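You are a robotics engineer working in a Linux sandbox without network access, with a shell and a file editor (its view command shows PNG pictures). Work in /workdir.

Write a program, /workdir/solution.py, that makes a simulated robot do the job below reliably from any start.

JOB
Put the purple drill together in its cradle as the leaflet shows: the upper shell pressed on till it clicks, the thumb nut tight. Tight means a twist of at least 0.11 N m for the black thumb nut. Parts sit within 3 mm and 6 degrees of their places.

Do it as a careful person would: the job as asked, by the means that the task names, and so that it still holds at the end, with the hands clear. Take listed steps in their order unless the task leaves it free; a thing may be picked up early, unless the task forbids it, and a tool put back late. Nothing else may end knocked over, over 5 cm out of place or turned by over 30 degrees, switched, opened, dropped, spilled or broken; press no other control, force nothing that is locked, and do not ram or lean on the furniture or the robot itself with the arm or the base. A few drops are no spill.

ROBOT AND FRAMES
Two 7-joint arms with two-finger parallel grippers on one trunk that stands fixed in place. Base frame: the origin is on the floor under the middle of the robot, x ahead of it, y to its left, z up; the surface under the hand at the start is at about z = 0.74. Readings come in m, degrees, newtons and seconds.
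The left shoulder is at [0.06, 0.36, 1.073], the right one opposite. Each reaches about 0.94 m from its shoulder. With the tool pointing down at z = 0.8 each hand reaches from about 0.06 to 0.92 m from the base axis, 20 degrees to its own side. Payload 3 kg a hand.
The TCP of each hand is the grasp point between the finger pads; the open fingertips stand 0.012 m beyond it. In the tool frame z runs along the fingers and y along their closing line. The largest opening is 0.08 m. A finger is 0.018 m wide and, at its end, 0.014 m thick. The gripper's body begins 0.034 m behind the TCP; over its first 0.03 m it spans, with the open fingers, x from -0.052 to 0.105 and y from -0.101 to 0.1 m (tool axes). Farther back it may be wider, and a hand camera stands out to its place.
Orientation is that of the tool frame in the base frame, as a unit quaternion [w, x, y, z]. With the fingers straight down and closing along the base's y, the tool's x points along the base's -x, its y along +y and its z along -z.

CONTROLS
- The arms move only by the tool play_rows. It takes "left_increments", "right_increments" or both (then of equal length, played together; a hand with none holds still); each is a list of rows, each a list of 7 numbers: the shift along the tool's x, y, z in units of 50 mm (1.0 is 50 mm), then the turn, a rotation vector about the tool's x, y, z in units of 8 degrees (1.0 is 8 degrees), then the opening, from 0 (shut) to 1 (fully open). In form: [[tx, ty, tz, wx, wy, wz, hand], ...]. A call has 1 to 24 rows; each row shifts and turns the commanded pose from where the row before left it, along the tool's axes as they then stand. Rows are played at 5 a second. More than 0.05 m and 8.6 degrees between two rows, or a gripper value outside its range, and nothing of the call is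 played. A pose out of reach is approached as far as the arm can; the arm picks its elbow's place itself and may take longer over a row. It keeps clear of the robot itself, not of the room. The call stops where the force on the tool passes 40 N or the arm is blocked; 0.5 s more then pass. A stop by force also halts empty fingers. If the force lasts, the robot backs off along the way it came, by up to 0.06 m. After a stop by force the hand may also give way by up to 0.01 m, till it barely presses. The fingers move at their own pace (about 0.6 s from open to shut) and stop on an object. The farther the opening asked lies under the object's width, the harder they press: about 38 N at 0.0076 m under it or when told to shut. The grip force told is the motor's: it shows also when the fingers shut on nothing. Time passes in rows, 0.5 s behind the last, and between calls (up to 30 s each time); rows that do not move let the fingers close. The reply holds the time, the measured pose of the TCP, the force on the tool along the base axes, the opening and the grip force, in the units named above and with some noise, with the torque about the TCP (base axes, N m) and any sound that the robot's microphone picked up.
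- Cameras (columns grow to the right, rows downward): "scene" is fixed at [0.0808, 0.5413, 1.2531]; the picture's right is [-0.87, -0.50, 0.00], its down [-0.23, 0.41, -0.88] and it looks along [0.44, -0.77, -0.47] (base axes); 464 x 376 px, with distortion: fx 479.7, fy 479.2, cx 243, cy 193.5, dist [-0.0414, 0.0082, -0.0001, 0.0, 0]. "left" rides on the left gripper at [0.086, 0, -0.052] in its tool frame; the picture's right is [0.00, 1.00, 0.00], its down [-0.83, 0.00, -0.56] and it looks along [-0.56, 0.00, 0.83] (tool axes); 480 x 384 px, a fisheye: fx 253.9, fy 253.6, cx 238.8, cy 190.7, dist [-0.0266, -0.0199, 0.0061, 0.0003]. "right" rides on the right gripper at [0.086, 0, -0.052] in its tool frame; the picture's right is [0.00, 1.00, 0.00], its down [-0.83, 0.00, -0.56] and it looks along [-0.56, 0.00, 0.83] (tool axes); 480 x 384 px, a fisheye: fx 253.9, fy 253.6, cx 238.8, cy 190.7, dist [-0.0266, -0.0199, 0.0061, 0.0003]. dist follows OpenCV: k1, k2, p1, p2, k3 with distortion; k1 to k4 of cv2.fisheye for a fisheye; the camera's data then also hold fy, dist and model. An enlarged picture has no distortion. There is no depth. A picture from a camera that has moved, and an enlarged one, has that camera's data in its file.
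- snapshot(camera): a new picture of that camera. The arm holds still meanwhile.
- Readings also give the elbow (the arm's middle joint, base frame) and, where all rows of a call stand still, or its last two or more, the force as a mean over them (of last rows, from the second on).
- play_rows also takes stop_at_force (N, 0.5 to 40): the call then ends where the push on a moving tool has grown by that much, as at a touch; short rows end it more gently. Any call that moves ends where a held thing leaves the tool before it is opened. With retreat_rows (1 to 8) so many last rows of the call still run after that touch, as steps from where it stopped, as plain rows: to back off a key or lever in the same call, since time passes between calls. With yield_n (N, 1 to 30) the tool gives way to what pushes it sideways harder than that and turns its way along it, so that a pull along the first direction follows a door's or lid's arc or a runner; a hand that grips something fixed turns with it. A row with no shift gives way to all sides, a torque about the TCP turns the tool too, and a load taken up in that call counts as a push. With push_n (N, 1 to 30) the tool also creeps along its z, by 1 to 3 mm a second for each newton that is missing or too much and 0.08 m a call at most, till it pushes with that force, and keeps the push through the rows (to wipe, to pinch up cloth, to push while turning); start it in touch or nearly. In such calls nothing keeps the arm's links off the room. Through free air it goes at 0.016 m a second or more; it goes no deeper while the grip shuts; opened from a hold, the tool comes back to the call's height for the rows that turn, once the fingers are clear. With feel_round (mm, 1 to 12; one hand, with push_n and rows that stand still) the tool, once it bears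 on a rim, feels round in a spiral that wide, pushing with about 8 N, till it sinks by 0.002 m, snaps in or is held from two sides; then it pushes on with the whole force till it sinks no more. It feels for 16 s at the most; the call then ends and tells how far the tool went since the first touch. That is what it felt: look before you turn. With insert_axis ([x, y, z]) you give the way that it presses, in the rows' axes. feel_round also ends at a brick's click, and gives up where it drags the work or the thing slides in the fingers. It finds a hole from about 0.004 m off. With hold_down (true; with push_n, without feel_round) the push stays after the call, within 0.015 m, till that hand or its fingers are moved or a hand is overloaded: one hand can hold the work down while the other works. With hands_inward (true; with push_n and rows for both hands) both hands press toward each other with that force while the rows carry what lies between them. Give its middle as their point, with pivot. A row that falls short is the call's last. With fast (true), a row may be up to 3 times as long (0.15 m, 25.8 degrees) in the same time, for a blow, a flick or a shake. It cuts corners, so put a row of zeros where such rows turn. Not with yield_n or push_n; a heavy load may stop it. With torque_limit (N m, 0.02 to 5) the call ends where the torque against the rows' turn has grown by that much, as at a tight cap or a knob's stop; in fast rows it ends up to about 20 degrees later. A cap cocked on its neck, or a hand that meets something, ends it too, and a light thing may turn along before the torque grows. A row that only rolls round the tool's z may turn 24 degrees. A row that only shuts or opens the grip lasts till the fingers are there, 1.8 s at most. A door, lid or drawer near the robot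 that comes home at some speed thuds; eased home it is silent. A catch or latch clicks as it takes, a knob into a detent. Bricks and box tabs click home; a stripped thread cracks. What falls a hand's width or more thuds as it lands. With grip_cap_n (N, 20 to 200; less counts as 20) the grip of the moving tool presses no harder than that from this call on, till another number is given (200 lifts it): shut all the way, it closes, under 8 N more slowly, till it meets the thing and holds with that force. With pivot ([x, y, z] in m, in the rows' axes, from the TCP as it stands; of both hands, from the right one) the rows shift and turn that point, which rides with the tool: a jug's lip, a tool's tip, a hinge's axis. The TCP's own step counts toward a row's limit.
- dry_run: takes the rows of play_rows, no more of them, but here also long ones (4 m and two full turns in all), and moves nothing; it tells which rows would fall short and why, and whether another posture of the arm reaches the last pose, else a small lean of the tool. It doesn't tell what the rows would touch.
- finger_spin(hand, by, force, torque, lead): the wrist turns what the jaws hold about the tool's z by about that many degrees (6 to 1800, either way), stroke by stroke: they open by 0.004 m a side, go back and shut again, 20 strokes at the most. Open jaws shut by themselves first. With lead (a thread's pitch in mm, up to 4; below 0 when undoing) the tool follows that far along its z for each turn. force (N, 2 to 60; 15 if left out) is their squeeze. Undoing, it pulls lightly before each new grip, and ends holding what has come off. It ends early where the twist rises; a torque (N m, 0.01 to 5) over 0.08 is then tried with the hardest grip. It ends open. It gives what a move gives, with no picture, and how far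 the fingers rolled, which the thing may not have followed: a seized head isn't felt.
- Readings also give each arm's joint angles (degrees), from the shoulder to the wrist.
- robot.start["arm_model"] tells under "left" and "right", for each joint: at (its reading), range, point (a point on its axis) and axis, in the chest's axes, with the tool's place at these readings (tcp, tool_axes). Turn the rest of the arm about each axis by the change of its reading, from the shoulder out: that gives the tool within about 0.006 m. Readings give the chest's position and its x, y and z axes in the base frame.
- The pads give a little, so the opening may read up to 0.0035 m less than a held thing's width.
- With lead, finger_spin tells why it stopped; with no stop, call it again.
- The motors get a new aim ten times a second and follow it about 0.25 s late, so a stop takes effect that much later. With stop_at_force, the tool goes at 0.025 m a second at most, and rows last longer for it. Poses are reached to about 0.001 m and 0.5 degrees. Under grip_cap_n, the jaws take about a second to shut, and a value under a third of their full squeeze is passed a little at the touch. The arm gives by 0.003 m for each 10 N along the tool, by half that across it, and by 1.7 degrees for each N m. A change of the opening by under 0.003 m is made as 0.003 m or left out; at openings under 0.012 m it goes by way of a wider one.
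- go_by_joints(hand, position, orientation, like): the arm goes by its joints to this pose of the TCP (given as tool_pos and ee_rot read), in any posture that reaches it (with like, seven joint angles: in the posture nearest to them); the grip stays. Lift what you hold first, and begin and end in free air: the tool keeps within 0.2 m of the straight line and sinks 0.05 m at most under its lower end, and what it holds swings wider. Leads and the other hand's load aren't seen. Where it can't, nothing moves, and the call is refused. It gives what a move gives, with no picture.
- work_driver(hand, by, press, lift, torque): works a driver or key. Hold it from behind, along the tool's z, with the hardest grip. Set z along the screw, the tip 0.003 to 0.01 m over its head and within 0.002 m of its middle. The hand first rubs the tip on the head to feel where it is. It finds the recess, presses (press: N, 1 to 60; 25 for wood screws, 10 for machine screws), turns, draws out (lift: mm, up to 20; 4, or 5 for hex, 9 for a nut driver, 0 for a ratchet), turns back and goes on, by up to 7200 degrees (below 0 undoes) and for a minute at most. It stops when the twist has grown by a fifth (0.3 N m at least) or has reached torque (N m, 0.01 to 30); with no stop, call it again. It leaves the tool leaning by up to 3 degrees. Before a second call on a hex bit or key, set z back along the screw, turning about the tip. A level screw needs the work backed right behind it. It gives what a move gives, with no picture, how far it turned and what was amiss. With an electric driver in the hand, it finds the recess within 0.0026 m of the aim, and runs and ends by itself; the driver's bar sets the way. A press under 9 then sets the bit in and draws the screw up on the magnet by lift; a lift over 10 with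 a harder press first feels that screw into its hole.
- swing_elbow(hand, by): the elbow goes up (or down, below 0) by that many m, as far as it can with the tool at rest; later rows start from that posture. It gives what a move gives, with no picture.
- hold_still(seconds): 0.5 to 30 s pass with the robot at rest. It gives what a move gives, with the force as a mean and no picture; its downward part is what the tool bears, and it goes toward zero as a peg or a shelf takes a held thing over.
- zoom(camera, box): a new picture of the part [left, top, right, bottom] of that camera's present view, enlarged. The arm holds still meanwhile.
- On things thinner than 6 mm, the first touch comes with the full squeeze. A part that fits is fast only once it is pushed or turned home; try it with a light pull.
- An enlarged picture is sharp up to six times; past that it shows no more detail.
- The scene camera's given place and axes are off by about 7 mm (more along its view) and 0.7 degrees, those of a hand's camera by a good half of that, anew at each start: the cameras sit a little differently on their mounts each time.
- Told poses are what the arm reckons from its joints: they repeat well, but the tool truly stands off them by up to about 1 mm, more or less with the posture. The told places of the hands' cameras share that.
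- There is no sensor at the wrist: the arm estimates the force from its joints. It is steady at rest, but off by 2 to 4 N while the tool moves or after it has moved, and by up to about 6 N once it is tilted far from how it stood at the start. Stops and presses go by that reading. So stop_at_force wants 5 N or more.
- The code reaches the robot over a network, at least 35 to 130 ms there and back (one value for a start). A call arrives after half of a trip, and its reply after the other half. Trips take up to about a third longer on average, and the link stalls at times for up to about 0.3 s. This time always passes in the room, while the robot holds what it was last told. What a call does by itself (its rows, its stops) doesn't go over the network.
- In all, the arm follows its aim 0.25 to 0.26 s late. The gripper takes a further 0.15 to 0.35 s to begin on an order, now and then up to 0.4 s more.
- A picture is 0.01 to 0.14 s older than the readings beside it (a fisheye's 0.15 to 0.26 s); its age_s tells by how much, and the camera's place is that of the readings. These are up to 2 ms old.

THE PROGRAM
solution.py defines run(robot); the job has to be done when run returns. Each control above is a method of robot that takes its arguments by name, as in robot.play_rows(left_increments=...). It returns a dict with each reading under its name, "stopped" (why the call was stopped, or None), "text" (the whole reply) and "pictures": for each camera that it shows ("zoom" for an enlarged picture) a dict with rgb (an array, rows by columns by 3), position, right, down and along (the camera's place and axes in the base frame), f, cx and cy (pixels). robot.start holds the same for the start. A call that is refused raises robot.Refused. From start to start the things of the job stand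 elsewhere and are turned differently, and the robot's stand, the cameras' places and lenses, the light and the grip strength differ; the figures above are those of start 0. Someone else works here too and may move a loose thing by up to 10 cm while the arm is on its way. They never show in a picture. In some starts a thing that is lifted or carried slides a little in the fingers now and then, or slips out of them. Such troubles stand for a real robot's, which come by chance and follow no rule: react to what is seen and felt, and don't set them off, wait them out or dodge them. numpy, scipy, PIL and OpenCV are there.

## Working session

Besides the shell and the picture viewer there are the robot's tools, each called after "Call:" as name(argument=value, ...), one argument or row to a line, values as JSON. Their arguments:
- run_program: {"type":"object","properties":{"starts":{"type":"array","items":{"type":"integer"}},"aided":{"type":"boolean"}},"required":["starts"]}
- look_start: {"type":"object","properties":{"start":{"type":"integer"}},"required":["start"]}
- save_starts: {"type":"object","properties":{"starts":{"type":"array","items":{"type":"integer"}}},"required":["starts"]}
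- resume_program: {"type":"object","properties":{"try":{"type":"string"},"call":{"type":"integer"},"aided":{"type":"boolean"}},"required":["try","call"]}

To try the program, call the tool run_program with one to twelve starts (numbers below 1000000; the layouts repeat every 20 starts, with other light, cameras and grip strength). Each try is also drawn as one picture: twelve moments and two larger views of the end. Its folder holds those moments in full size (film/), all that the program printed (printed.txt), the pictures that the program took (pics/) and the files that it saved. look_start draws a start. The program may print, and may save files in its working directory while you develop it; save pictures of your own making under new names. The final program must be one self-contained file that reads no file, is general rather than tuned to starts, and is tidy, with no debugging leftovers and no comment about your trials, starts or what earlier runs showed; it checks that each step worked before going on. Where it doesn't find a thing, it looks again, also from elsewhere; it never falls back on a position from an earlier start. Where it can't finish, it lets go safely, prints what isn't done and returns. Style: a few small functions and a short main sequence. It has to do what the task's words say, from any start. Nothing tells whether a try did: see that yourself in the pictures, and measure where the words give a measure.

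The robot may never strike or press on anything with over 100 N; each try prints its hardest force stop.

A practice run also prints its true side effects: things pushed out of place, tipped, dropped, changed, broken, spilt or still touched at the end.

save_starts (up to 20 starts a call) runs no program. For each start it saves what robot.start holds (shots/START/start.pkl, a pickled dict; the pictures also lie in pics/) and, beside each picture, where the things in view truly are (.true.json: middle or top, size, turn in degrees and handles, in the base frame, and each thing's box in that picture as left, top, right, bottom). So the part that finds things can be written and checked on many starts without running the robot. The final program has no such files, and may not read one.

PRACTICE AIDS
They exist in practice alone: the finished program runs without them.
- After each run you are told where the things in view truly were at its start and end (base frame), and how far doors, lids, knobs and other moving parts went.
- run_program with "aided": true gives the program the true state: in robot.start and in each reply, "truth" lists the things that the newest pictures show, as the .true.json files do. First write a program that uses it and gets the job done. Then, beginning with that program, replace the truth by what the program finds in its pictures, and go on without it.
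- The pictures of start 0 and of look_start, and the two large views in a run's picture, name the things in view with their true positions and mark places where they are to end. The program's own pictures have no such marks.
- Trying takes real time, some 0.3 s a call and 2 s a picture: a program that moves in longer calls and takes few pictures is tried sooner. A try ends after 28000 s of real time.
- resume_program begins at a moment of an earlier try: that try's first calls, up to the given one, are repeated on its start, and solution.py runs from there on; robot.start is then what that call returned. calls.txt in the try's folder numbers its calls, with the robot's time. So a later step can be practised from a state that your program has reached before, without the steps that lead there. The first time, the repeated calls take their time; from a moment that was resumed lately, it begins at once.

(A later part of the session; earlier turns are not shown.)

```bash
cd /workdir && ls && wc -l src/*.py && cat src/a_geometry.py src/b_models.py
```

```text
base.py
dev.py
ex1.py
fm.py
lg
lg2
lg3
m1.py
m2.py
m3.py
m4.py
m5.py
m6.py
mk
mkdata.py
mont.py
off.py
opt.py
orb.py
pic.py
pics
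rp.py
runs
shots
sm
solution.py
src
src_bak1
src_bak2
src_bak3
src_bak4
start0
sub.py
t1.py
t10.py
t11.py
t12.py
t13.py
t14.py
t15.py
t16.py
t17.py
t18.py
t19.py
t2.py
t20.py
t21.py
t22.py
t23.py
t24.py
t25.py
t26.py
t27.py
t28.py
t29.py
t3.py
t30.py
t31.py
t32.py
t33.py
t34.py
t4.py
t5.py
t6.py
t7.py
t8.py
t9.py
tmp
  212 src/a_geometry.py
  159 src/b_models.py
  307 src/c_vision.py
  169 src/d_arm.py
  504 src/e_bench.py
  289 src/f_job.py
  132 src/z_dev.py
 1772 total
"""Put the purple drill together in its cradle.

Lengths are in mm and angles in degrees. A pose is a 4 x 4 matrix in the base frame.
Every part has a small 3-D model. It is found by its colours, measured by fitting the
model's edges to enlarged hand-camera pictures, and measured again in the fingers.
"""
from dataclasses import dataclass, replace
from functools import cache
from itertools import product

import cv2
import numpy as np
from numpy.linalg import inv, norm
from scipy.linalg import block_diag
from scipy.ndimage import maximum_filter
from scipy.optimize import least_squares
from scipy.spatial import ConvexHull, KDTree
from scipy.spatial.transform import Rotation


class Mishap(Exception):
    """A step went wrong and may be tried again."""


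# ---------------------------------------------------------------- geometry

def frame(x=0, y=0, z=0, rx=0, ry=0, rz=0):
    """The pose with this shift and this rotation vector."""
    pose = np.eye(4)
    pose[:3, :3] = cv2.Rodrigues(np.radians([rx, ry, rz], dtype=float))[0]
    pose[:3, 3] = x, y, z
    return pose


def unframe(pose):
    return np.r_[pose[:3, 3], Rotation.from_matrix(pose[:3, :3]).as_rotvec(degrees=True)]


def moved(pose, points):
    return points @ pose[:3, :3].T + pose[:3, 3]


def raised(pose, height):
    return frame(z=height) @ pose


def apart(a, b):
    """Distance and angle between two poses."""
    step = unframe(inv(a) @ b)
    return norm(step[:3]), norm(step[3:])


def tilt_of(pose):
    return np.degrees(np.arccos(np.clip(pose[2, 2], -1, 1)))


def box(x0, x1, y0, y1, z0, z1):
    return np.array(list(product((x0, x1), (y0, y1), (z0, z1))), float)


def ring(x, y, z, radius, start=0, end=360):
    a = np.radians(np.linspace(start, end, round((end - start) / 9) + 1))
    return np.c_[x + radius * np.cos(a), y + radius * np.sin(a), np.full(len(a), z)]


def rod(x0, x1, radius, end_radius=None):
    """A cylinder or cone along x."""
    return np.vstack([ring(0, 0, x0, radius), ring(0, 0, x1, end_radius or radius)])[:, [2, 0, 1]]


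def post(x, y, radius, z0, z1):
    return np.vstack([ring(x, y, z0, radius), ring(x, y, z1, radius)])


def prism(corners, z0, z1):
    return np.array([(x, y, z) for x, y in corners for z in (z0, z1)], float)


def slab(x0, x1, y0, y1, z0, z1, radius):
    """A box with round upright corners."""
    return np.vstack([post(x, y, radius, z0, z1)
                      for x in (x0 + radius, x1 - radius) for y in (y0 + radius, y1 - radius)])


def line(z, *corners):
    return np.array([(x, y, z) for x, y in corners], float)


def rectangle(x0, x1, y0, y1, z):
    return line(z, (x0, y0), (x1, y0), (x1, y1), (x0, y1), (x0, y0))


def skin(solid, step=3):
    """Points all over the surface of a convex solid."""
    points = []
    for a, b, c in solid[ConvexHull(solid).simplices]:
        n = int(max(norm(a - b), norm(b - c), norm(c - a)) / step) + 1
        i, j = np.triu_indices(n + 1)
        points.append(a + np.outer(j / n, b - a) + np.outer(i / n, c - b))
    points = np.vstack(points)
    return points[np.unique(np.round(points / (0.5 * step)), axis=0, return_index=True)[1]]


class Solid:
    """A coloured convex body: its corners, its faces (outward normal and offset) and a ball around it."""

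    def __init__(self, colour, corners, faces=None):
        self.colour, self.corners = colour, corners
        self.faces = np.unique(ConvexHull(corners).equations.round(5), axis=0) if faces is None else faces
        self.centre = corners.mean(0)
        self.radius = norm(corners - self.centre, axis=1).max()

    def at(self, pose):
        return Solid(self.colour, moved(pose, self.corners), self.faces @ inv(pose))


def hidden(points, eye, solids):
    """Which points lie behind one of these solids, seen from eye."""
    covered = np.zeros(len(points), bool)
    rays = (points - eye) / norm(points - eye, axis=1, keepdims=True)
    for solid in solids:
        way = solid.centre - eye
        near = np.flatnonzero(way @ way - (rays @ way) ** 2 < solid.radius ** 2)
        normals, offsets = solid.faces[:, :3], solid.faces[:, 3] + 0.05
        here, there = points[near] @ normals.T + offsets, normals @ eye + offsets
        cut = here / (here - there + 1e-12)
        enter = np.where((here > 0) & (there < 0), cut, 0).max(1)
        leave = np.where((here < 0) & (there > 0), cut, 1).min(1)
        covered[near] |= (enter < leave) & ~((here > 0) & (there > 0)).any(1)
    return covered


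def hull_edges(solid):
    """Each edge of a convex solid with the normals of the two faces that meet there."""
    hull = ConvexHull(solid)
    normals = hull.equations[:, :3]
    for face, k in product(range(len(normals)), range(3)):
        other = hull.neighbors[face, k]
        if other > face and normals[face] @ normals[other] < 0.9999:
            yield *solid[np.delete(hull.simplices[face], k)], normals[face], normals[other]


class Shape:
    """Coloured convex solids. Those in `crisp` show their edges, rounded by a radius; so do the lines in `marks`."""

    def __init__(self, crisp=(), soft=(), marks=()):
        self.solids = [Solid(*solid[:2]) for solid in (*soft, *crisp)]
        self.colours = sorted({solid.colour for solid in self.solids})
        self.corners = np.vstack([solid.corners for solid in self.solids])
        self.length = np.ptp(self.corners, axis=0).max()
        self.skin = np.vstack([skin(solid.corners) for solid in self.solids])
        edges = [(*edge, edge[2] @ edge[3] < 0.9, radius) for _, solid, radius in crisp for edge in hull_edges(solid)]
        for mark in marks:
            facing = np.array([0, 0, np.copysign(1, mark[0, 2])])
            edges += [(a, b, facing, facing, True, 0) for a, b in zip(mark, mark[1:])]
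        samples = []
        for a, b, *rest in edges:
            length = norm(b - a)
            margin, n = (max(1, rest[-1]) / length if length > 6 else 0), max(1, int(length / 1.2))
            samples += [(a + (b - a) * (margin + (1 - 2 * margin) * (i + 0.5) / n), (b - a) / length, *rest)
                        for i in range(n)]
        self.points, self.tangents, self.one, self.other, self.sharp, self.radii = map(np.array, zip(*samples))

    def edges_from(self, eye):
        """The edge points that can be seen from eye, and their directions."""
        one, other = (((eye - self.points) * normal).sum(1) > 0 for normal in (self.one, self.other))
        shown = np.flatnonzero((one != other) | (one & self.sharp))
        shown = shown[~hidden(self.points[shown], eye, self.solids)]
        points, tangents, out = self.points[shown], self.tangents[shown], (self.one + self.other)[shown]
        across = np.cross(tangents, points - eye)
        bulge = np.where((one != other)[shown, None], across * (across * out).sum(1, keepdims=True), out)
        inward = 2 * out / (out ** 2).sum(1, keepdims=True)
        return points + self.radii[shown, None] * (bulge / norm(bulge, axis=1, keepdims=True) - inward), tangents

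    def at(self, pose):
        return [solid.at(pose) for solid in self.solids]

    def bottom(self, pose):
        return moved(pose, self.corners)[:, 2].min()


def extents(pose, boxes):
    """The least and the greatest x, y, z of each box (x0, x1, y0, y1, z0, z1 about pose)."""
    middle = moved(pose, (boxes[:, 1::2] + boxes[:, ::2]) / 2)
    half = (boxes[:, 1::2] - boxes[:, ::2]) / 2 @ np.abs(pose[:3, :3]).T
    return middle - half, middle + half


def within(points, low, high):
    for axis in 2, 0, 1:
        points = points[(points[:, axis] > low[axis]) & (points[:, axis] < high[axis])]
    return points


def clearance(pose, boxes, points, most=12.5):
    """The least distance from the boxes about pose to the points; below 0 inside."""
    lows, highs = extents(pose, boxes)
    points = within(points, lows.min(0) - most, highs.max(0) + most)
    for limits, low, high in zip(boxes, lows, highs):
        near = (within(points, low - most, high + most) - pose[:3, 3]) @ pose[:3, :3]
        if len(near):
            outside = np.maximum(limits[::2] - near, near - limits[1::2])
            most = min(most, (norm(np.maximum(outside, 0), axis=1) + np.minimum(outside.max(1), 0)).min())
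        if most < 0:
            break
    return most


def tops(points, step=2):
    """The highest of these points in each little square."""
    points = points[np.argsort(-points[:, 2])]
    return points[np.unique(np.floor(points[:, :2] / step) @ [1e4, 1], return_index=True)[1]]

# ---------------------------------------------------------------- the drill
# The lower shell's frame lies in its top face, x toward the chuck and y toward the head.

SHELL_HEIGHT = 39
STUD = (-46, -78.5)
HEAD = slab(-69, 69, 40.5, 98.5, 0, 1, 6)[:, :2]
FOOT = slab(-62, 47, -98.5, -58.5, 0, 1, 6)[:, :2]
NECK = [(-30, 41), (20, 41), (20, 3), (9, -11), (-30, 18)]
HANDLE = [(-30, 18), (10, -5), (2.5, -59), (-44, -59)]

LOWER_SHELL = Shape(
    crisp=[('grey', post(*STUD, 2.45, 0, 48.5), 0)],
    soft=[('wood', slab(-88.5, 88, 21, 118, -38, -9, 28)), ('wood', box(70, 112, 30, 109, -38, -9)),
          ('wood', slab(-81, 66.5, -118, -39, -38, -9, 24)),
          ('wood', prism([(-49, 22), (39, 22), (39, -5), (25, -40), (-59, -40)], -38, -9)),
          *[('purple', prism(outline, -9, 0)) for outline in (HEAD, FOOT, NECK, HANDLE)]],
    marks=[line(0, (4.6, 63), (4.6, 50.9), (-60.6, 50.9), (-60.6, 88.1), (4.6, 88.1), (4.6, 76)),
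           line(0, (7.9, 63), (7.9, 46.9), (61.6, 46.9), (61.6, 57)),
           line(0, (7.9, 76), (7.9, 92.1), (61.6, 92.1), (61.6, 82)),
           rectangle(-11.6, 13.6, 34.4, 44.6, 0), rectangle(-29.6, -6.4, -53.1, -11.9, 0),
           line(0, (9.6, 31.1), (-19.6, 31.1), (-19.6, -2.1), (9.6, -2.1), (9.6, 6)),
           line(0, (-26, -92.1), (-31.6, -92.1), (-31.6, -70.9), (7.6, -70.9), (7.6, -92.1), (2, -92.1)),
           line(0, (39.6, -68.9), (22.4, -68.9), (22.4, -88.1), (39.6, -88.1)),
           line(0, (-54, 98.5), (62, 98.5)), line(0, (-69, 56), (-69, 84)),
           line(0, (69, 46), (69, 57)), line(0, (69, 82), (69, 92)),
           line(0, (30, 40.5), (62, 40.5)), line(0, (-54, 40.5), (-38, 40.5)),
           line(0, (12, -58.5), (40, -58.5)), line(0, (-62, -92), (-62, -65)),
           line(0, (-54, -98.5), (-27, -98.5)), line(0, (3, -98.5), (40, -98.5)),
           line(0, (47, -72), (47, -64)), line(0, (47, -93), (47, -85))])

GEARBOX = Shape(crisp=[
    ('grey', box(-68.5, -62.5, -22, -5.4, -22, 22), 0.5), ('grey', box(-68.5, -62.5, 5.4, 22, -22, 22), 0.5),
    ('grey', box(-62.5, -56.5, -22, 22, -22, 22), 0.5), ('grey', rod(-56.5, -16.2, 22), 0.6),
    ('grey', rod(-30.4, -26.3, 22.2), 0), ('grey', rod(-16.2, -6.4, 11), 0), ('black', rod(-6.4, 15.7, 21.3), 0),
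    ('black', rod(19.6, 51.6, 19.2), 0), ('grey', np.vstack([rod(51.6, 60, 19, 17.4), rod(60, 68.6, 17.4, 11.5)]), 0)])

MOTOR = Shape(crisp=[
    ('black', rod(-35.8, -31.2, 16.1), 0.5), ('steel', rod(-31.2, 24, 18), 0.9), ('steel', rod(-15, 11.1, 18.3), 0),
    ('black', box(24, 28, -18, 18, -18, 18), 1), ('yellow', rod(28, 35.1, 3.9), 0)],
    marks=[rectangle(-27.9, -20.9, -4, 4, 18.1)])

TRIGGER = Shape(crisp=[('black', box(-14, 14, -16, 16, -12, 12), 1.1), ('red', box(13, 38.6, -8.2, 13.1, -6.4, 6.4), 1.4)],
                soft=[('grey', box(-10, 10, -11, 11, 11.8, 11.9))], marks=[rectangle(-10, 10, -11, 11, 12.2)])

SLIDER_BARS = [('red', box(-7, 7, -4.45, 4.45, -27, 27), 1.9), ('red', box(-12, 12, -4.5, 4.5, -5, 5), 1.1)]
STAND_BLOCK = ('wood', slab(-25, 25, -20, 20, -29, -5, 4), 0)
SLIDER, STAND, SLIDER_IN_STAND = Shape(SLIDER_BARS), Shape([STAND_BLOCK]), Shape([STAND_BLOCK, *SLIDER_BARS])

BOARD = Shape(crisp=[('green', box(-11, 11, -20, 20, -11, 3), 0.7),
                     *[('grey', box(-10, 10, 4.5 * k - 1, 4.5 * k + 1, 2.8, 11), 0) for k in range(-4, 5)]])

LIGHT = Shape(crisp=[('grey', box(-8, 8, -9, 9, -10, 10), 0.8), ('yellow', box(7, 18, -5, 5, -4.8, 4.8), 1.7)])

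CONTACTS = Shape(crisp=[('blue', box(-19, 19, -10, 10, -11, 11), 1),
                        *[('yellow', box(x - 0.9, x + 0.9, -25, -10, -5, 5), 0) for x in (-10, 10)]])

INLAY = np.vstack([ring(-8.5, -4.5, 21.1, 8.5, -16, 164), ring(-20.5, -46.5, 21.1, 8.5, 164, 344)])
UPPER_SHELL = Shape(
    crisp=[('purple', post(-27, -78.5, 2.5, 21, 28.3), 0)],
    soft=[*[('purple', np.vstack([prism(outline, 0, top - 8),
                                  prism(0.86 * (outline - np.mean(outline, 0)) + np.mean(outline, 0), top - 1, top)]))
            for outline, top in ((HEAD, 26.6), (FOOT, 20.8), (np.array(NECK), 20.8), (np.array(HANDLE), 20.8))],
          ('black', box(0, 50, 64.5, 78.5, 26, 27)), ('black', prism(INLAY[:, :2], 20, 21))],
    marks=[rectangle(0, 50, 64.45, 78.55, 27.15), ring(*STUD, 21.05, 3.36), np.vstack([INLAY, INLAY[:1]]),
           np.array([(-6.65, 34.35, 23.7), (8.65, 34.35, 23.7), (8.65, 44.65, 26.75), (-6.65, 44.65, 26.75),
                     (-6.65, 34.35, 23.7)]),
           *[rectangle(x, x + 2.5, y - 4, y + 4, 27) for x in range(-49, -24, 6) for y in (61.5, 77.5)]])

HOLDER = Shape(crisp=[('orange', slab(-32, 32, -9, 9, -6, 6, 5), 0)],
               marks=[*(ring(x, 0, z, 3.2) for x in (-23, -4) for z in (-6, 6)),
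                      line(7.5, (26, -0.55), (19.4, -1.9), (4, -1.9), (4, 1.9), (19.4, 1.9), (26, 0.55))])

NUT = Shape(crisp=[('black', post(0, 0, 10.95, -3.6, 9), 0), ('black', post(0, 0, 5.5, -9, -3.6), 0)],
            marks=[ring(0, 0, 9, 3.65), ring(0, 0, -9, 3.65)])


@dataclass
class Grip:
    """The fingers close along the part's y, turned by yaw, and reach past point by one of the depths.

    If need be they may stand to the side by up to slide. On a round grip they may roll about point.
    """
    point: tuple
    yaw: float
    width: float
    depths: tuple
    cost: float = 0
    slide: float = 0
    round: bool = False


@dataclass(eq=False)
class Part:
    """A part, its seat in the lower shell's frame, and where it is now.

    It goes into its seat from the height entry, and may be let go up to drop above it.
    Till it is pressed or screwed home, it stands proud by so much.
    It looks the same after each of its turns about z, and after each of its flips about x and y.
    While it is upset, it may lie anyhow and its pose is only a guess.
    """
    name: str
    shape: Shape
    seat: tuple
    entry: float
    drop: float
    grips: list
    turns: tuple = (0,)
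    flips: tuple = ()
    proud: float = 0
    pose: np.ndarray = None
    upset: bool = False
    seated: bool = False
    tried_grips: tuple = ()

    def likenesses(self):
        return [frame(0, 0, 0, *flip) @ frame(rz=turn) for flip in ((0, 0), *self.flips) for turn in self.turns]

    def rests(self):
        """The different ways in which the part can lie on a level of height 0, the upright one first."""
        found = []
        for rx, ry in (0, 0), (180, 0), (90, 0), (-90, 0), (0, 90), (0, -90):
            rest = frame(rx=rx, ry=ry)
            known = any((rest @ same)[2, :3] @ other[2, :3] > 0.9 for same in self.likenesses() for other in found)
            if not known and np.ptp(moved(rest, self.shape.corners)[:, 2]) < 75:
                found.append(raised(rest, -self.shape.bottom(rest)))
        return found


def drill_parts():
    """The parts in the leaflet's order."""
    return [
        Part('gearbox', GEARBOX, (77, 69.5, 0), 22, 14,
             [Grip((4.5, 0, 0), 0, 43, (6, 4), 0, round=True), Grip((31, 0, 0), 0, 38, (6, 4), 12, round=True),
              Grip((-42, 0, 0), 0, 44, (6, 4), 16, round=True)], flips=((180, 0),)),
        Part('motor', MOTOR, (-24, 69.5, 0), 26, 17,
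             [Grip((-2, 0, 0), 0, 36.2, (5.5, 4), 0, 14, round=True), Grip((-0.4, 0, 10), 90, 71, (18,), 30)],
             flips=((90, 0), (180, 0), (-90, 0))),
        Part('trigger switch', TRIGGER, (-5, 14.5, 0), 12, 5,
             [Grip((0, 0, 12), 0, 32, (10.5, 8), 0, 12), Grip((26, 2.5, 6), 0, 21.3, (10,), 20),
              Grip((12.5, 2.5, 12), 90, 53, (17,), 20, 8)]),
        Part('direction slider', SLIDER, (1, 39.5, 0), 27, 4,
             [Grip((0, y, 27), 90, 14, (13, 10), 0) for y in (-3, 3)]
             + [Grip((x, 0, 27), 0, 9.2, (7,), 15) for x in (-3, 3)], (0, 180), ((180, 0),)),
        Part('speed board', BOARD, (-18, -32.5, 0), 11, 4,
             [Grip((0, 0, 11), 90, 20, (7,), 0, 16), Grip((0, 0, 11), 0, 40, (17, 14), 10, 12)], (0, 180)),
        Part('work light', LIGHT, (31, -78.5, 0), 10, 4,
             [Grip((0, 0, 9.8), 0, 18.2, (8.5,), 0, 11), Grip((5, 0, 9.8), 90, 26, (15, 12), 15, 9)], flips=((180, 0),)),
        Part('contact block', CONTACTS, (-12, -81.5, 0), 11, 4,
             [Grip((0, 0, 10.7), 0, 20.2, (5,), 0, 18), Grip((0, 0, 10.7), 90, 38, (17, 12), 10, 12)], flips=((0, 180),)),
        Part('upper shell', UPPER_SHELL, (0, 0, 0), 49, 0,
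             [Grip((-14.5, -20, 20), 81, 44, (17,)), Grip((-17.5, -38, 20), 81, 45, (17,), 8),
              Grip((28, -78.5, 20), 0, 40, (17,), 30), Grip((-48, 69.5, 20), 0, 58, (17,), 30),
              Grip((42, 69.5, 20), 0, 58, (17,), 30)], proud=3),
        Part('bit holder', HOLDER, (-23, -78.5, 27.1), 28, 3,
             [Grip((x, 0, 6), 0, 18, (10, 7), abs(x - 6) / 3, 8) for x in (6, 20, -12)]
             + [Grip((0, 0, 6), 90, 64, (10,), 15, 6)]),
        Part('thumb nut', NUT, (*STUD, 42.8), 15.5, 7,
             [Grip((0, 0, 9), yaw, 22, (10,), 0, 4) for yaw in range(0, 180, 15)], tuple(range(0, 360, 15)), proud=6)]
```

```bash
cd /workdir && cat src/c_vision.py
```

```text
# ---------------------------------------------------------------- pictures

# Each colour is a stretch in log(red / green), log(blue / green), counted from the mat's colour.
COLOURS = {'mat': ((0, 0), (0.02, 0.01), 0.05), 'green': ((-0.15, -0.13), (-0.9, -0.5), 0.08),
           'grey': ((0.19, 0.16), (0.13, 0.1), 0.05), 'black': ((0.2, 0.14), (0.13, 0.07), 0.05),
           'red': ((0.62, 0.1), (1.35, -0.1), 0.14), 'blue': ((-0.02, 0.42), (-0.5, 0.6), 0.11),
           'yellow': ((0.18, -0.17), (0.35, -1.5), 0.11), 'orange': ((0.36, -0.15), (0.75, -0.8), 0.11),
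           'purple': ((0.28, 0.33), (0.45, 0.6), 0.06), 'wood': ((0.33, -0.14), (0.6, -0.27), 0.08),
           'steel': ((0.17, 0.16), (0.19, -0.01), 0.06)}
CELL = 2
ON_TABLE = (4, 4, 0.2, 0.1, 0.1, 5)
ANY_HEIGHT = (4, 4, 4, 1, 1, 5)
IN_HAND = (3, 0.5, 3, 1, 6, 1)


def camera_pose(picture):
    axes = np.array([picture[key] for key in ('right', 'down', 'along')]).T
    return frame(*1000 * np.array(picture['position']), *Rotation.from_matrix(axes).as_rotvec(degrees=True))


def sample(image, pixels):
    pixels = pixels.astype(np.float32)
    return cv2.remap(image, pixels[..., 0], pixels[..., 1], cv2.INTER_LINEAR, borderMode=cv2.BORDER_REPLICATE)


class View:
    """An enlarged picture of a hand camera."""

    def __init__(self, arm, picture):
        self.arm, self.told = arm, camera_pose(picture)
        self.f, self.middle = picture['f'], np.array([picture['cx'], picture['cy']])
        self.image = cv2.GaussianBlur(picture['rgb'].astype(np.float32), (0, 0), 0.7)
        self.size = np.array(self.image.shape[1::-1])
        self.tool = self.told @ inv(arm.mount)
        level = np.log(self.image[::6, ::6] + 8).reshape(-1, 3)
        self.mat = np.median(level, axis=0) if arm.mat is None else arm.mat
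        alike = np.ptp(level - self.mat, axis=1) < 0.08
        if alike.mean() > 0.1:
            self.mat = arm.mat = np.median(level[alike], axis=0)
        self.fingers = arm.blinds(self.tool)

    @property
    def pose(self):
        return self.told @ self.arm.camera_error

    def pixels(self, points):
        seen = moved(inv(self.pose), points)
        return seen[..., :2] / np.maximum(seen[..., 2:], 1) * self.f + self.middle

    def inside(self, pixels, margin=4):
        return ((pixels > margin) & (pixels < self.size - margin)).all(-1)


def find_edges(image, pixels, normals, width):
    """How far along its normal each pixel lies from the likeliest edge, and how clear that edge is."""
    steps = np.arange(-np.ceil(3 * width) - 2, np.ceil(3 * width) + 2.1, 0.5)
    across = pixels[:, None] + steps[:, None] * normals[:, None]
    profile = sum(sample(image, across + k * normals[:, None, ::-1] * [1, -1]) for k in (-1.5, 0, 1.5)) / 3
    slope = norm(profile[:, 3:] - profile[:, :-3], axis=2)
    before, peak, after, steps = slope[:, :-2], slope[:, 1:-1], slope[:, 2:], steps[1:-4] + 0.75
    faint = 300 * np.clip(profile[:, 2:-3].mean(2) / 120, 0.2, 1)
    merit = ((peak >= after) & (peak > before)) * peak ** 2 / (peak ** 2 + faint) * np.exp(-0.5 * (steps / width) ** 2)
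    best = np.arange(len(pixels)), merit.argmax(1)
    bend = np.minimum(before[best] - 2 * peak[best] + after[best], -1e-6)
    return steps[best[1]] + np.clip(0.25 * (before[best] - after[best]) / bend, -0.5, 0.5), merit[best]


def edges_in(view, shape, pose, others):
    """The shape's edge points that this view shows, and their directions."""
    eye = view.pose[:3, 3]
    points, tangents = shape.edges_from(moved(inv(pose), eye))
    placed = moved(pose, points)
    shown = view.inside(view.pixels(placed)) & ~hidden(placed, eye, [*others, *view.fingers])
    return points[shown], tangents[shown]


def edge_equations(view, points, tangents, pose, width):
    """What the edges in a view say about a small move of the shape, and of the camera."""
    pixels = view.pixels(moved(pose, points))
    normals = (view.pixels(moved(pose, points + 0.1 * tangents)) - pixels)[:, ::-1] * [1, -1]
    normals /= norm(normals, axis=1, keepdims=True) + 1e-12
    to_camera = inv(view.pose) @ pose
    seen = moved(to_camera, points)
    scale = view.f / seen[:, 2:]
    offsets, merit = find_edges(view.image, pixels, normals, max(1.0, width * np.median(scale)))
    pull = scale * np.c_[normals, -(normals * seen[:, :2]).sum(1) / seen[:, 2]]
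    own = pull @ to_camera[:3, :3]
    rows = np.c_[own, np.radians(np.cross(points, own)), -pull, -np.radians(np.cross(seen, pull))]
    return rows, offsets, merit


def fit(shape, pose, views, slack, others=(), width=2.0, calibrate=False, axes=None):
    """The pose at which the shape's edges lie on those in the views, and how well they do (0 to 1).

    slack says how far the given pose may be off along and about the axes (the base's, if none are given),
    width how far to look for an edge. With calibrate, the camera's place on the hand is corrected too.
    """
    turn = (pose if axes is None else inv(axes) @ pose)[:3, :3]
    prior = block_diag(turn, turn, np.eye(6)) / np.r_[slack, [4, 4, 4, 0.5, 0.5, 0.5] if calibrate else [1e-6] * 6][:, None]
    total = np.zeros(12)
    for widths in np.geomspace(width, 0.4, 6), (0.3, 0.25, 0.25):
        edges = [(view, *edges_in(view, shape, pose, others)) for view in views]
        edges = [shown for shown in edges if len(shown[1]) > 15]
        if not edges:
            return pose, 0.0
        for width in widths:
            rows, offsets, merit = map(np.concatenate, zip(*(edge_equations(*e, pose, width) for e in edges)))
            trust = np.sqrt(merit) / 3
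            step = np.linalg.lstsq(np.r_[rows * trust[:, None], prior],
                                   np.r_[offsets * trust, -prior @ total], rcond=None)[0]
            total += step
            pose = pose @ frame(*step[:6])
            if calibrate:
                views[0].arm.camera_error = views[0].arm.camera_error @ frame(*step[6:])
    return pose, merit.sum() / (len(merit) + 5)


def likeliest(shape, poses, view, others, step, count=6):
    """The first of the poses, and those at which the shape's edges meet most edges in the view."""
    points, tangents = edges_in(view, shape, poses[0], others)
    if len(points) < 15:
        return poses[:1]
    points, tangents = (values[::len(points) // 200 + 1] for values in (points, tangents))
    scale = step * view.f / norm(moved(inv(view.pose) @ poses[0], points), axis=1).mean()
    smooth = cv2.GaussianBlur(view.image, (0, 0), 0.25 * scale)
    pixels, ahead = (view.pixels(np.array([moved(pose, points + k * tangents) for pose in poses])) for k in (0, 0.1))
    normals = (ahead - pixels)[..., ::-1] * [1, -1]
    normals *= 0.4 * scale / (norm(normals, axis=2, keepdims=True) + 1e-12)
    contrast = norm(sample(smooth, pixels + normals) - sample(smooth, pixels - normals), axis=2)
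    scores, found = (contrast / (contrast + 30)).mean(1), [0]
    for _ in range(count):
        scores[np.abs(pixels - pixels[found[-1]]).max((1, 2)) < 1.5 * scale] = 0
        found.append(scores.argmax())
    return [poses[k] for k in found]


def best_fit(shape, poses, view, slack, others=(), step=1, axes=None):
    """The best fit from any of the poses, which lie about step apart; the first of them is the expected one."""
    fits = [fit(shape, start, [view], slack, others, 0.8 * step, axes=axes)
            for start in likeliest(shape, poses, view, others, step)]
    return max(fits, key=lambda found: found[1] + 0.02 * (found is fits[0]))


def colour_maps(image, mat):
    """For each colour, how well each pixel matches it (0 to 1)."""
    level = np.log(image + 8) - mat
    tint, light = level[..., ::2] - level[..., 1:2], level.mean(-1)
    maps = {}
    for name, (a, b, spread) in COLOURS.items():
        a, way = np.float32(a), np.float32(np.subtract(b, a))
        off = tint - a - np.clip((tint - a) @ way / (way @ way), 0, 1)[..., None] * way
        maps[name] = np.exp(-0.5 * (off ** 2).sum(-1) / (spread * np.clip(0.5 - light, 1, 2)) ** 2)
    maps['mat'] *= np.clip(3 * light + 3.7, 0, 1)
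    maps['grey'] *= np.clip(1.5 * light + 1, 0.2, 1)
    maps['black'] *= np.clip(0.7 - 2 * light, 0.1, 1)
    maps['grey'] = np.maximum(maps['grey'], (image.min(-1) > 215) & (image.max(-1) > 245))
    maps['steel'] = np.maximum(maps['steel'], maps['grey'])
    maps['green'] = np.max([maps['green'], 0.5 * maps['grey'], 0.5 * maps['black']], axis=0)
    return maps


class Chart:
    """The colours of a view, laid out on a level grid a little over the table."""

    def __init__(self, view, table):
        self.view, self.eye, self.height = view, view.pose[:3, 3], table + 12
        rays = np.c_[(box(0, view.size[0], 0, view.size[1], 0, 0)[:, :2] - view.middle) / view.f, np.ones(8)]
        rays = rays @ view.pose[:3, :3].T
        rim = self.eye[:2] + rays[:, :2] / np.maximum(-rays[:, 2:], 0.3) * (self.eye[2] - self.height)
        self.origin = rim.min(0)
        self.size = tuple(np.int32(np.ptp(rim, axis=0) / CELL)[::-1])
        pixels = view.pixels(self.places(np.dstack(np.indices(self.size)[::-1])))
        self.seen = view.inside(pixels, 1) & ~self.cover(view.fingers)
        self.colours = colour_maps(sample(view.image, pixels), view.mat)

    def places(self, cells):
        return np.insert(self.origin + CELL * cells, 2, self.height, axis=-1)

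    def cells(self, points):
        stretch = (self.eye[2] - self.height) / np.maximum(self.eye[2] - points[..., 2:], 5)
        return (self.eye[:2] + (points - self.eye)[..., :2] * stretch - self.origin) / CELL

    def cover(self, solids):
        """Where these solids stand in the view."""
        canvas = np.zeros(self.size, np.uint8)
        for solid in solids:
            cv2.fillConvexPoly(canvas, cv2.convexHull(np.int32(self.cells(solid.corners).round())), 1)
        return canvas > 0

    def stencil(self, shape, pose):
        """Where each colour of the shape would show, and the mat around it; also the corner cell of that."""
        solids = sorted(shape.at(pose), key=lambda solid: -norm(solid.centre - self.eye))
        cells = self.cells(moved(pose, shape.corners))
        corner = np.int32(cells.min(0)) - 4
        canvas = np.zeros(np.int32(cells.max(0) - corner + 6)[::-1], np.uint8)
        for solid in solids:
            cv2.fillConvexPoly(canvas, cv2.convexHull(np.int32((self.cells(solid.corners) - corner).round())),
                               1 + shape.colours.index(solid.colour))
        masks = {colour: canvas == k for k, colour in enumerate(shape.colours, 1) if (canvas == k).any()}
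        masks['mat'] = (cv2.dilate(canvas, np.ones((5, 5))) > 0) & (canvas == 0)
        return masks, corner

    def evidence(self, shape, others):
        """The colour maps for this shape, without what the other things account for, and undecided where they hide it."""
        open_view, unexplained = self.seen & ~self.cover(others), np.float32(self.seen)
        for solid in sorted(others, key=lambda solid: solid.centre[2]):
            covered = self.seen & self.cover([solid])
            unexplained[covered] = np.maximum(0, 1 - 2 * self.colours[solid.colour][covered])
        maps = {colour: np.maximum(unexplained * self.colours[colour], 0.25 * ~open_view) for colour in shape.colours}
        maps['mat'] = np.where(open_view, self.colours['mat'], 0.6)
        return {colour: np.float32(image) for colour, image in maps.items()}

    def match(self, shape, pose, maps, reach):
        """How well the colours fit, for each shift of the pose by up to reach cells."""
        masks, corner = self.stencil(shape, pose)
        size = np.add(masks['mat'].shape[::-1], 2 * reach)
        total = weights = 0
        for colour, mask in masks.items():
            patch = cv2.warpAffine(maps[colour], np.c_[np.eye(2), reach - corner], tuple(size),
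                                   flags=cv2.INTER_NEAREST, borderValue=0.6 if colour == 'mat' else 0.25)
            weight = np.sqrt(mask.sum())
            total += weight * np.log(0.1 + cv2.matchTemplate(patch, np.float32(mask / mask.sum()), cv2.TM_CCORR))
            weights += weight
        return np.exp(total / weights) - 0.1

    def candidates(self, shape, rest, maps):
        """The likeliest poses of the shape, going by its colours, when it lies as rest does."""
        if any((maps[colour] > 0.4).sum() < 3 for colour in shape.colours if colour not in ('grey', 'yellow')):
            return
        middle, reach = self.origin + CELL * np.array(self.size[::-1]) / 2, max(self.size) // 2
        rough = np.max([self.match(shape, frame(*middle, rz=yaw) @ rest, maps, reach)
                        for yaw in range(0, 360, 20)], axis=0)
        for _ in range(3):
            _, best, _, cell = cv2.minMaxLoc(rough)
            if best < 0.38:
                return
            cv2.circle(rough, cell, int(0.5 * shape.length / CELL), 0, -1)
            spot, found = middle + CELL * (np.array(cell) - reach), []
            for yaw in range(0, 360, 8):
                _, merit, _, shift = cv2.minMaxLoc(self.match(shape, frame(*spot, rz=yaw) @ rest, maps, 9))
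                found.append((merit, frame(*spot + CELL * (np.array(shift) - 9), rz=yaw) @ rest))
            merits = np.array([merit for merit, _ in found])
            peaks = (merits == maximum_filter(merits, 5, mode='wrap')) & (merits > max(0.45, 0.85 * merits.max()))
            yield from (found[k][1] for k in np.argsort(-merits * peaks)[:4] if peaks[k])


def search(shape, rests, charts, others, guesses=(), slack=ON_TABLE):
    """The matches for the shape in these charts, the best first: each a merit (0 to 1) and a pose."""
    matches = []
    for chart in charts:
        maps = chart.evidence(shape, others)
        for pose in [*guesses, *(pose for rest in rests for pose in chart.candidates(shape, rest, maps))]:
            pose, edges = fit(shape, pose, [chart.view], slack, others, width=2.5)
            matches.append((edges * chart.match(shape, pose, maps, 1).max(), pose))
    return sorted((match for match in matches if match[0] > 0.2), key=lambda match: -match[0])


def at_any_height(rests):
    """These ways of lying on the table, and the same on the open and on the shut drill."""
    return [raised(rest, rise) for rest in rests for rise in (0, 37, 62)]


def recognise(shape, rests, charts, others, guesses=()):
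    """The poses that fit a shape which may lie anyhow, the best first. The first chart is from above, the others at a slant."""
    views, starts, found = [chart.view for chart in charts], list(guesses), []
    for rest in rests:
        for _, pose in search(shape, at_any_height([rest]), charts[:1], others, slack=ANY_HEIGHT)[:4]:
            ray = charts[0].eye - pose[:3, 3]
            along = [frame(*ray / ray[2] * rise) @ pose for rise in sorted(range(-24, 25), key=abs)]
            starts += likeliest(shape, along, views[1], others, 2, count=2)
    for start in starts:
        pose, merit = fit(shape, start, views, (4, 4, 4, 10, 10, 10), others, width=2.5)
        if merit > 0.38:
            edges = sum(len(edges_in(view, shape, pose, others)[0]) for view in views)
            found.append((np.sqrt(edges) * (merit - 0.33), pose))
    return [pose for _, pose in sorted(found, key=lambda match: -match[0])]


def seen_shift(shape, a, b, view, others):
    """How far the shape's edges move across the view between two poses."""
    points, tangents = edges_in(view, shape, a, others)
    if not len(points):
        return 0
    across = np.cross(tangents @ a[:3, :3].T, moved(a, points) - view.pose[:3, 3])
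    return np.percentile(np.abs(((moved(b, points) - moved(a, points)) * across).sum(1)) / norm(across, axis=1), 90)


def clutter(charts, known, table, behind):
    """Points on what stands on the mat besides the known solids. Paper beyond x = behind is a leaning leaflet."""
    grid = np.dstack([*np.mgrid[200:1100:5, -800:700:5], np.full((180, 300), table + 12)]).astype(float)
    seen, busy, paper = np.zeros((3, 180, 300))
    for chart in charts:
        bare = np.maximum(chart.colours['mat'], chart.colours['green'] > 0.55) > 0.1
        bare |= cv2.dilate(np.uint8(chart.cover(known)), np.ones((11, 11))) > 0
        layers = np.float32(np.dstack([chart.seen, ~bare, chart.colours['grey']]) * chart.seen[..., None])
        layers = sample(np.pad(layers, ((1, 1), (1, 1), (0, 0))), chart.cells(grid) + 1)
        seen, busy, paper = seen + layers[..., 0], busy + layers[..., 1], paper + layers[..., 2]
    busy = cv2.morphologyEx(np.uint8((seen > 0.9) & (busy > 0.8 * seen)), cv2.MORPH_OPEN, np.ones((3, 3))) > 0
    paper = (busy & (cv2.blur(busy * paper / (seen + 1e-9), (21, 9)) > 0.27) & (grid[..., 0] > behind))
    depth = 5 * np.cumsum(np.cumsum(paper, axis=0) > 0, axis=0)
    busy |= (depth > 0) & (depth < 200)
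    grid[..., 2] = table + np.where(depth > 0, np.minimum(1.95 * depth, 270), 72)
    walls = grid[busy & (cv2.erode(np.uint8(busy), np.ones((3, 3))) == 0)]
    points = np.vstack([grid[::2, ::2][busy[::2, ::2]], *(walls - [0, 0, drop] for drop in range(0, 270, 20))])
    return points[points[:, 2] > table]
```

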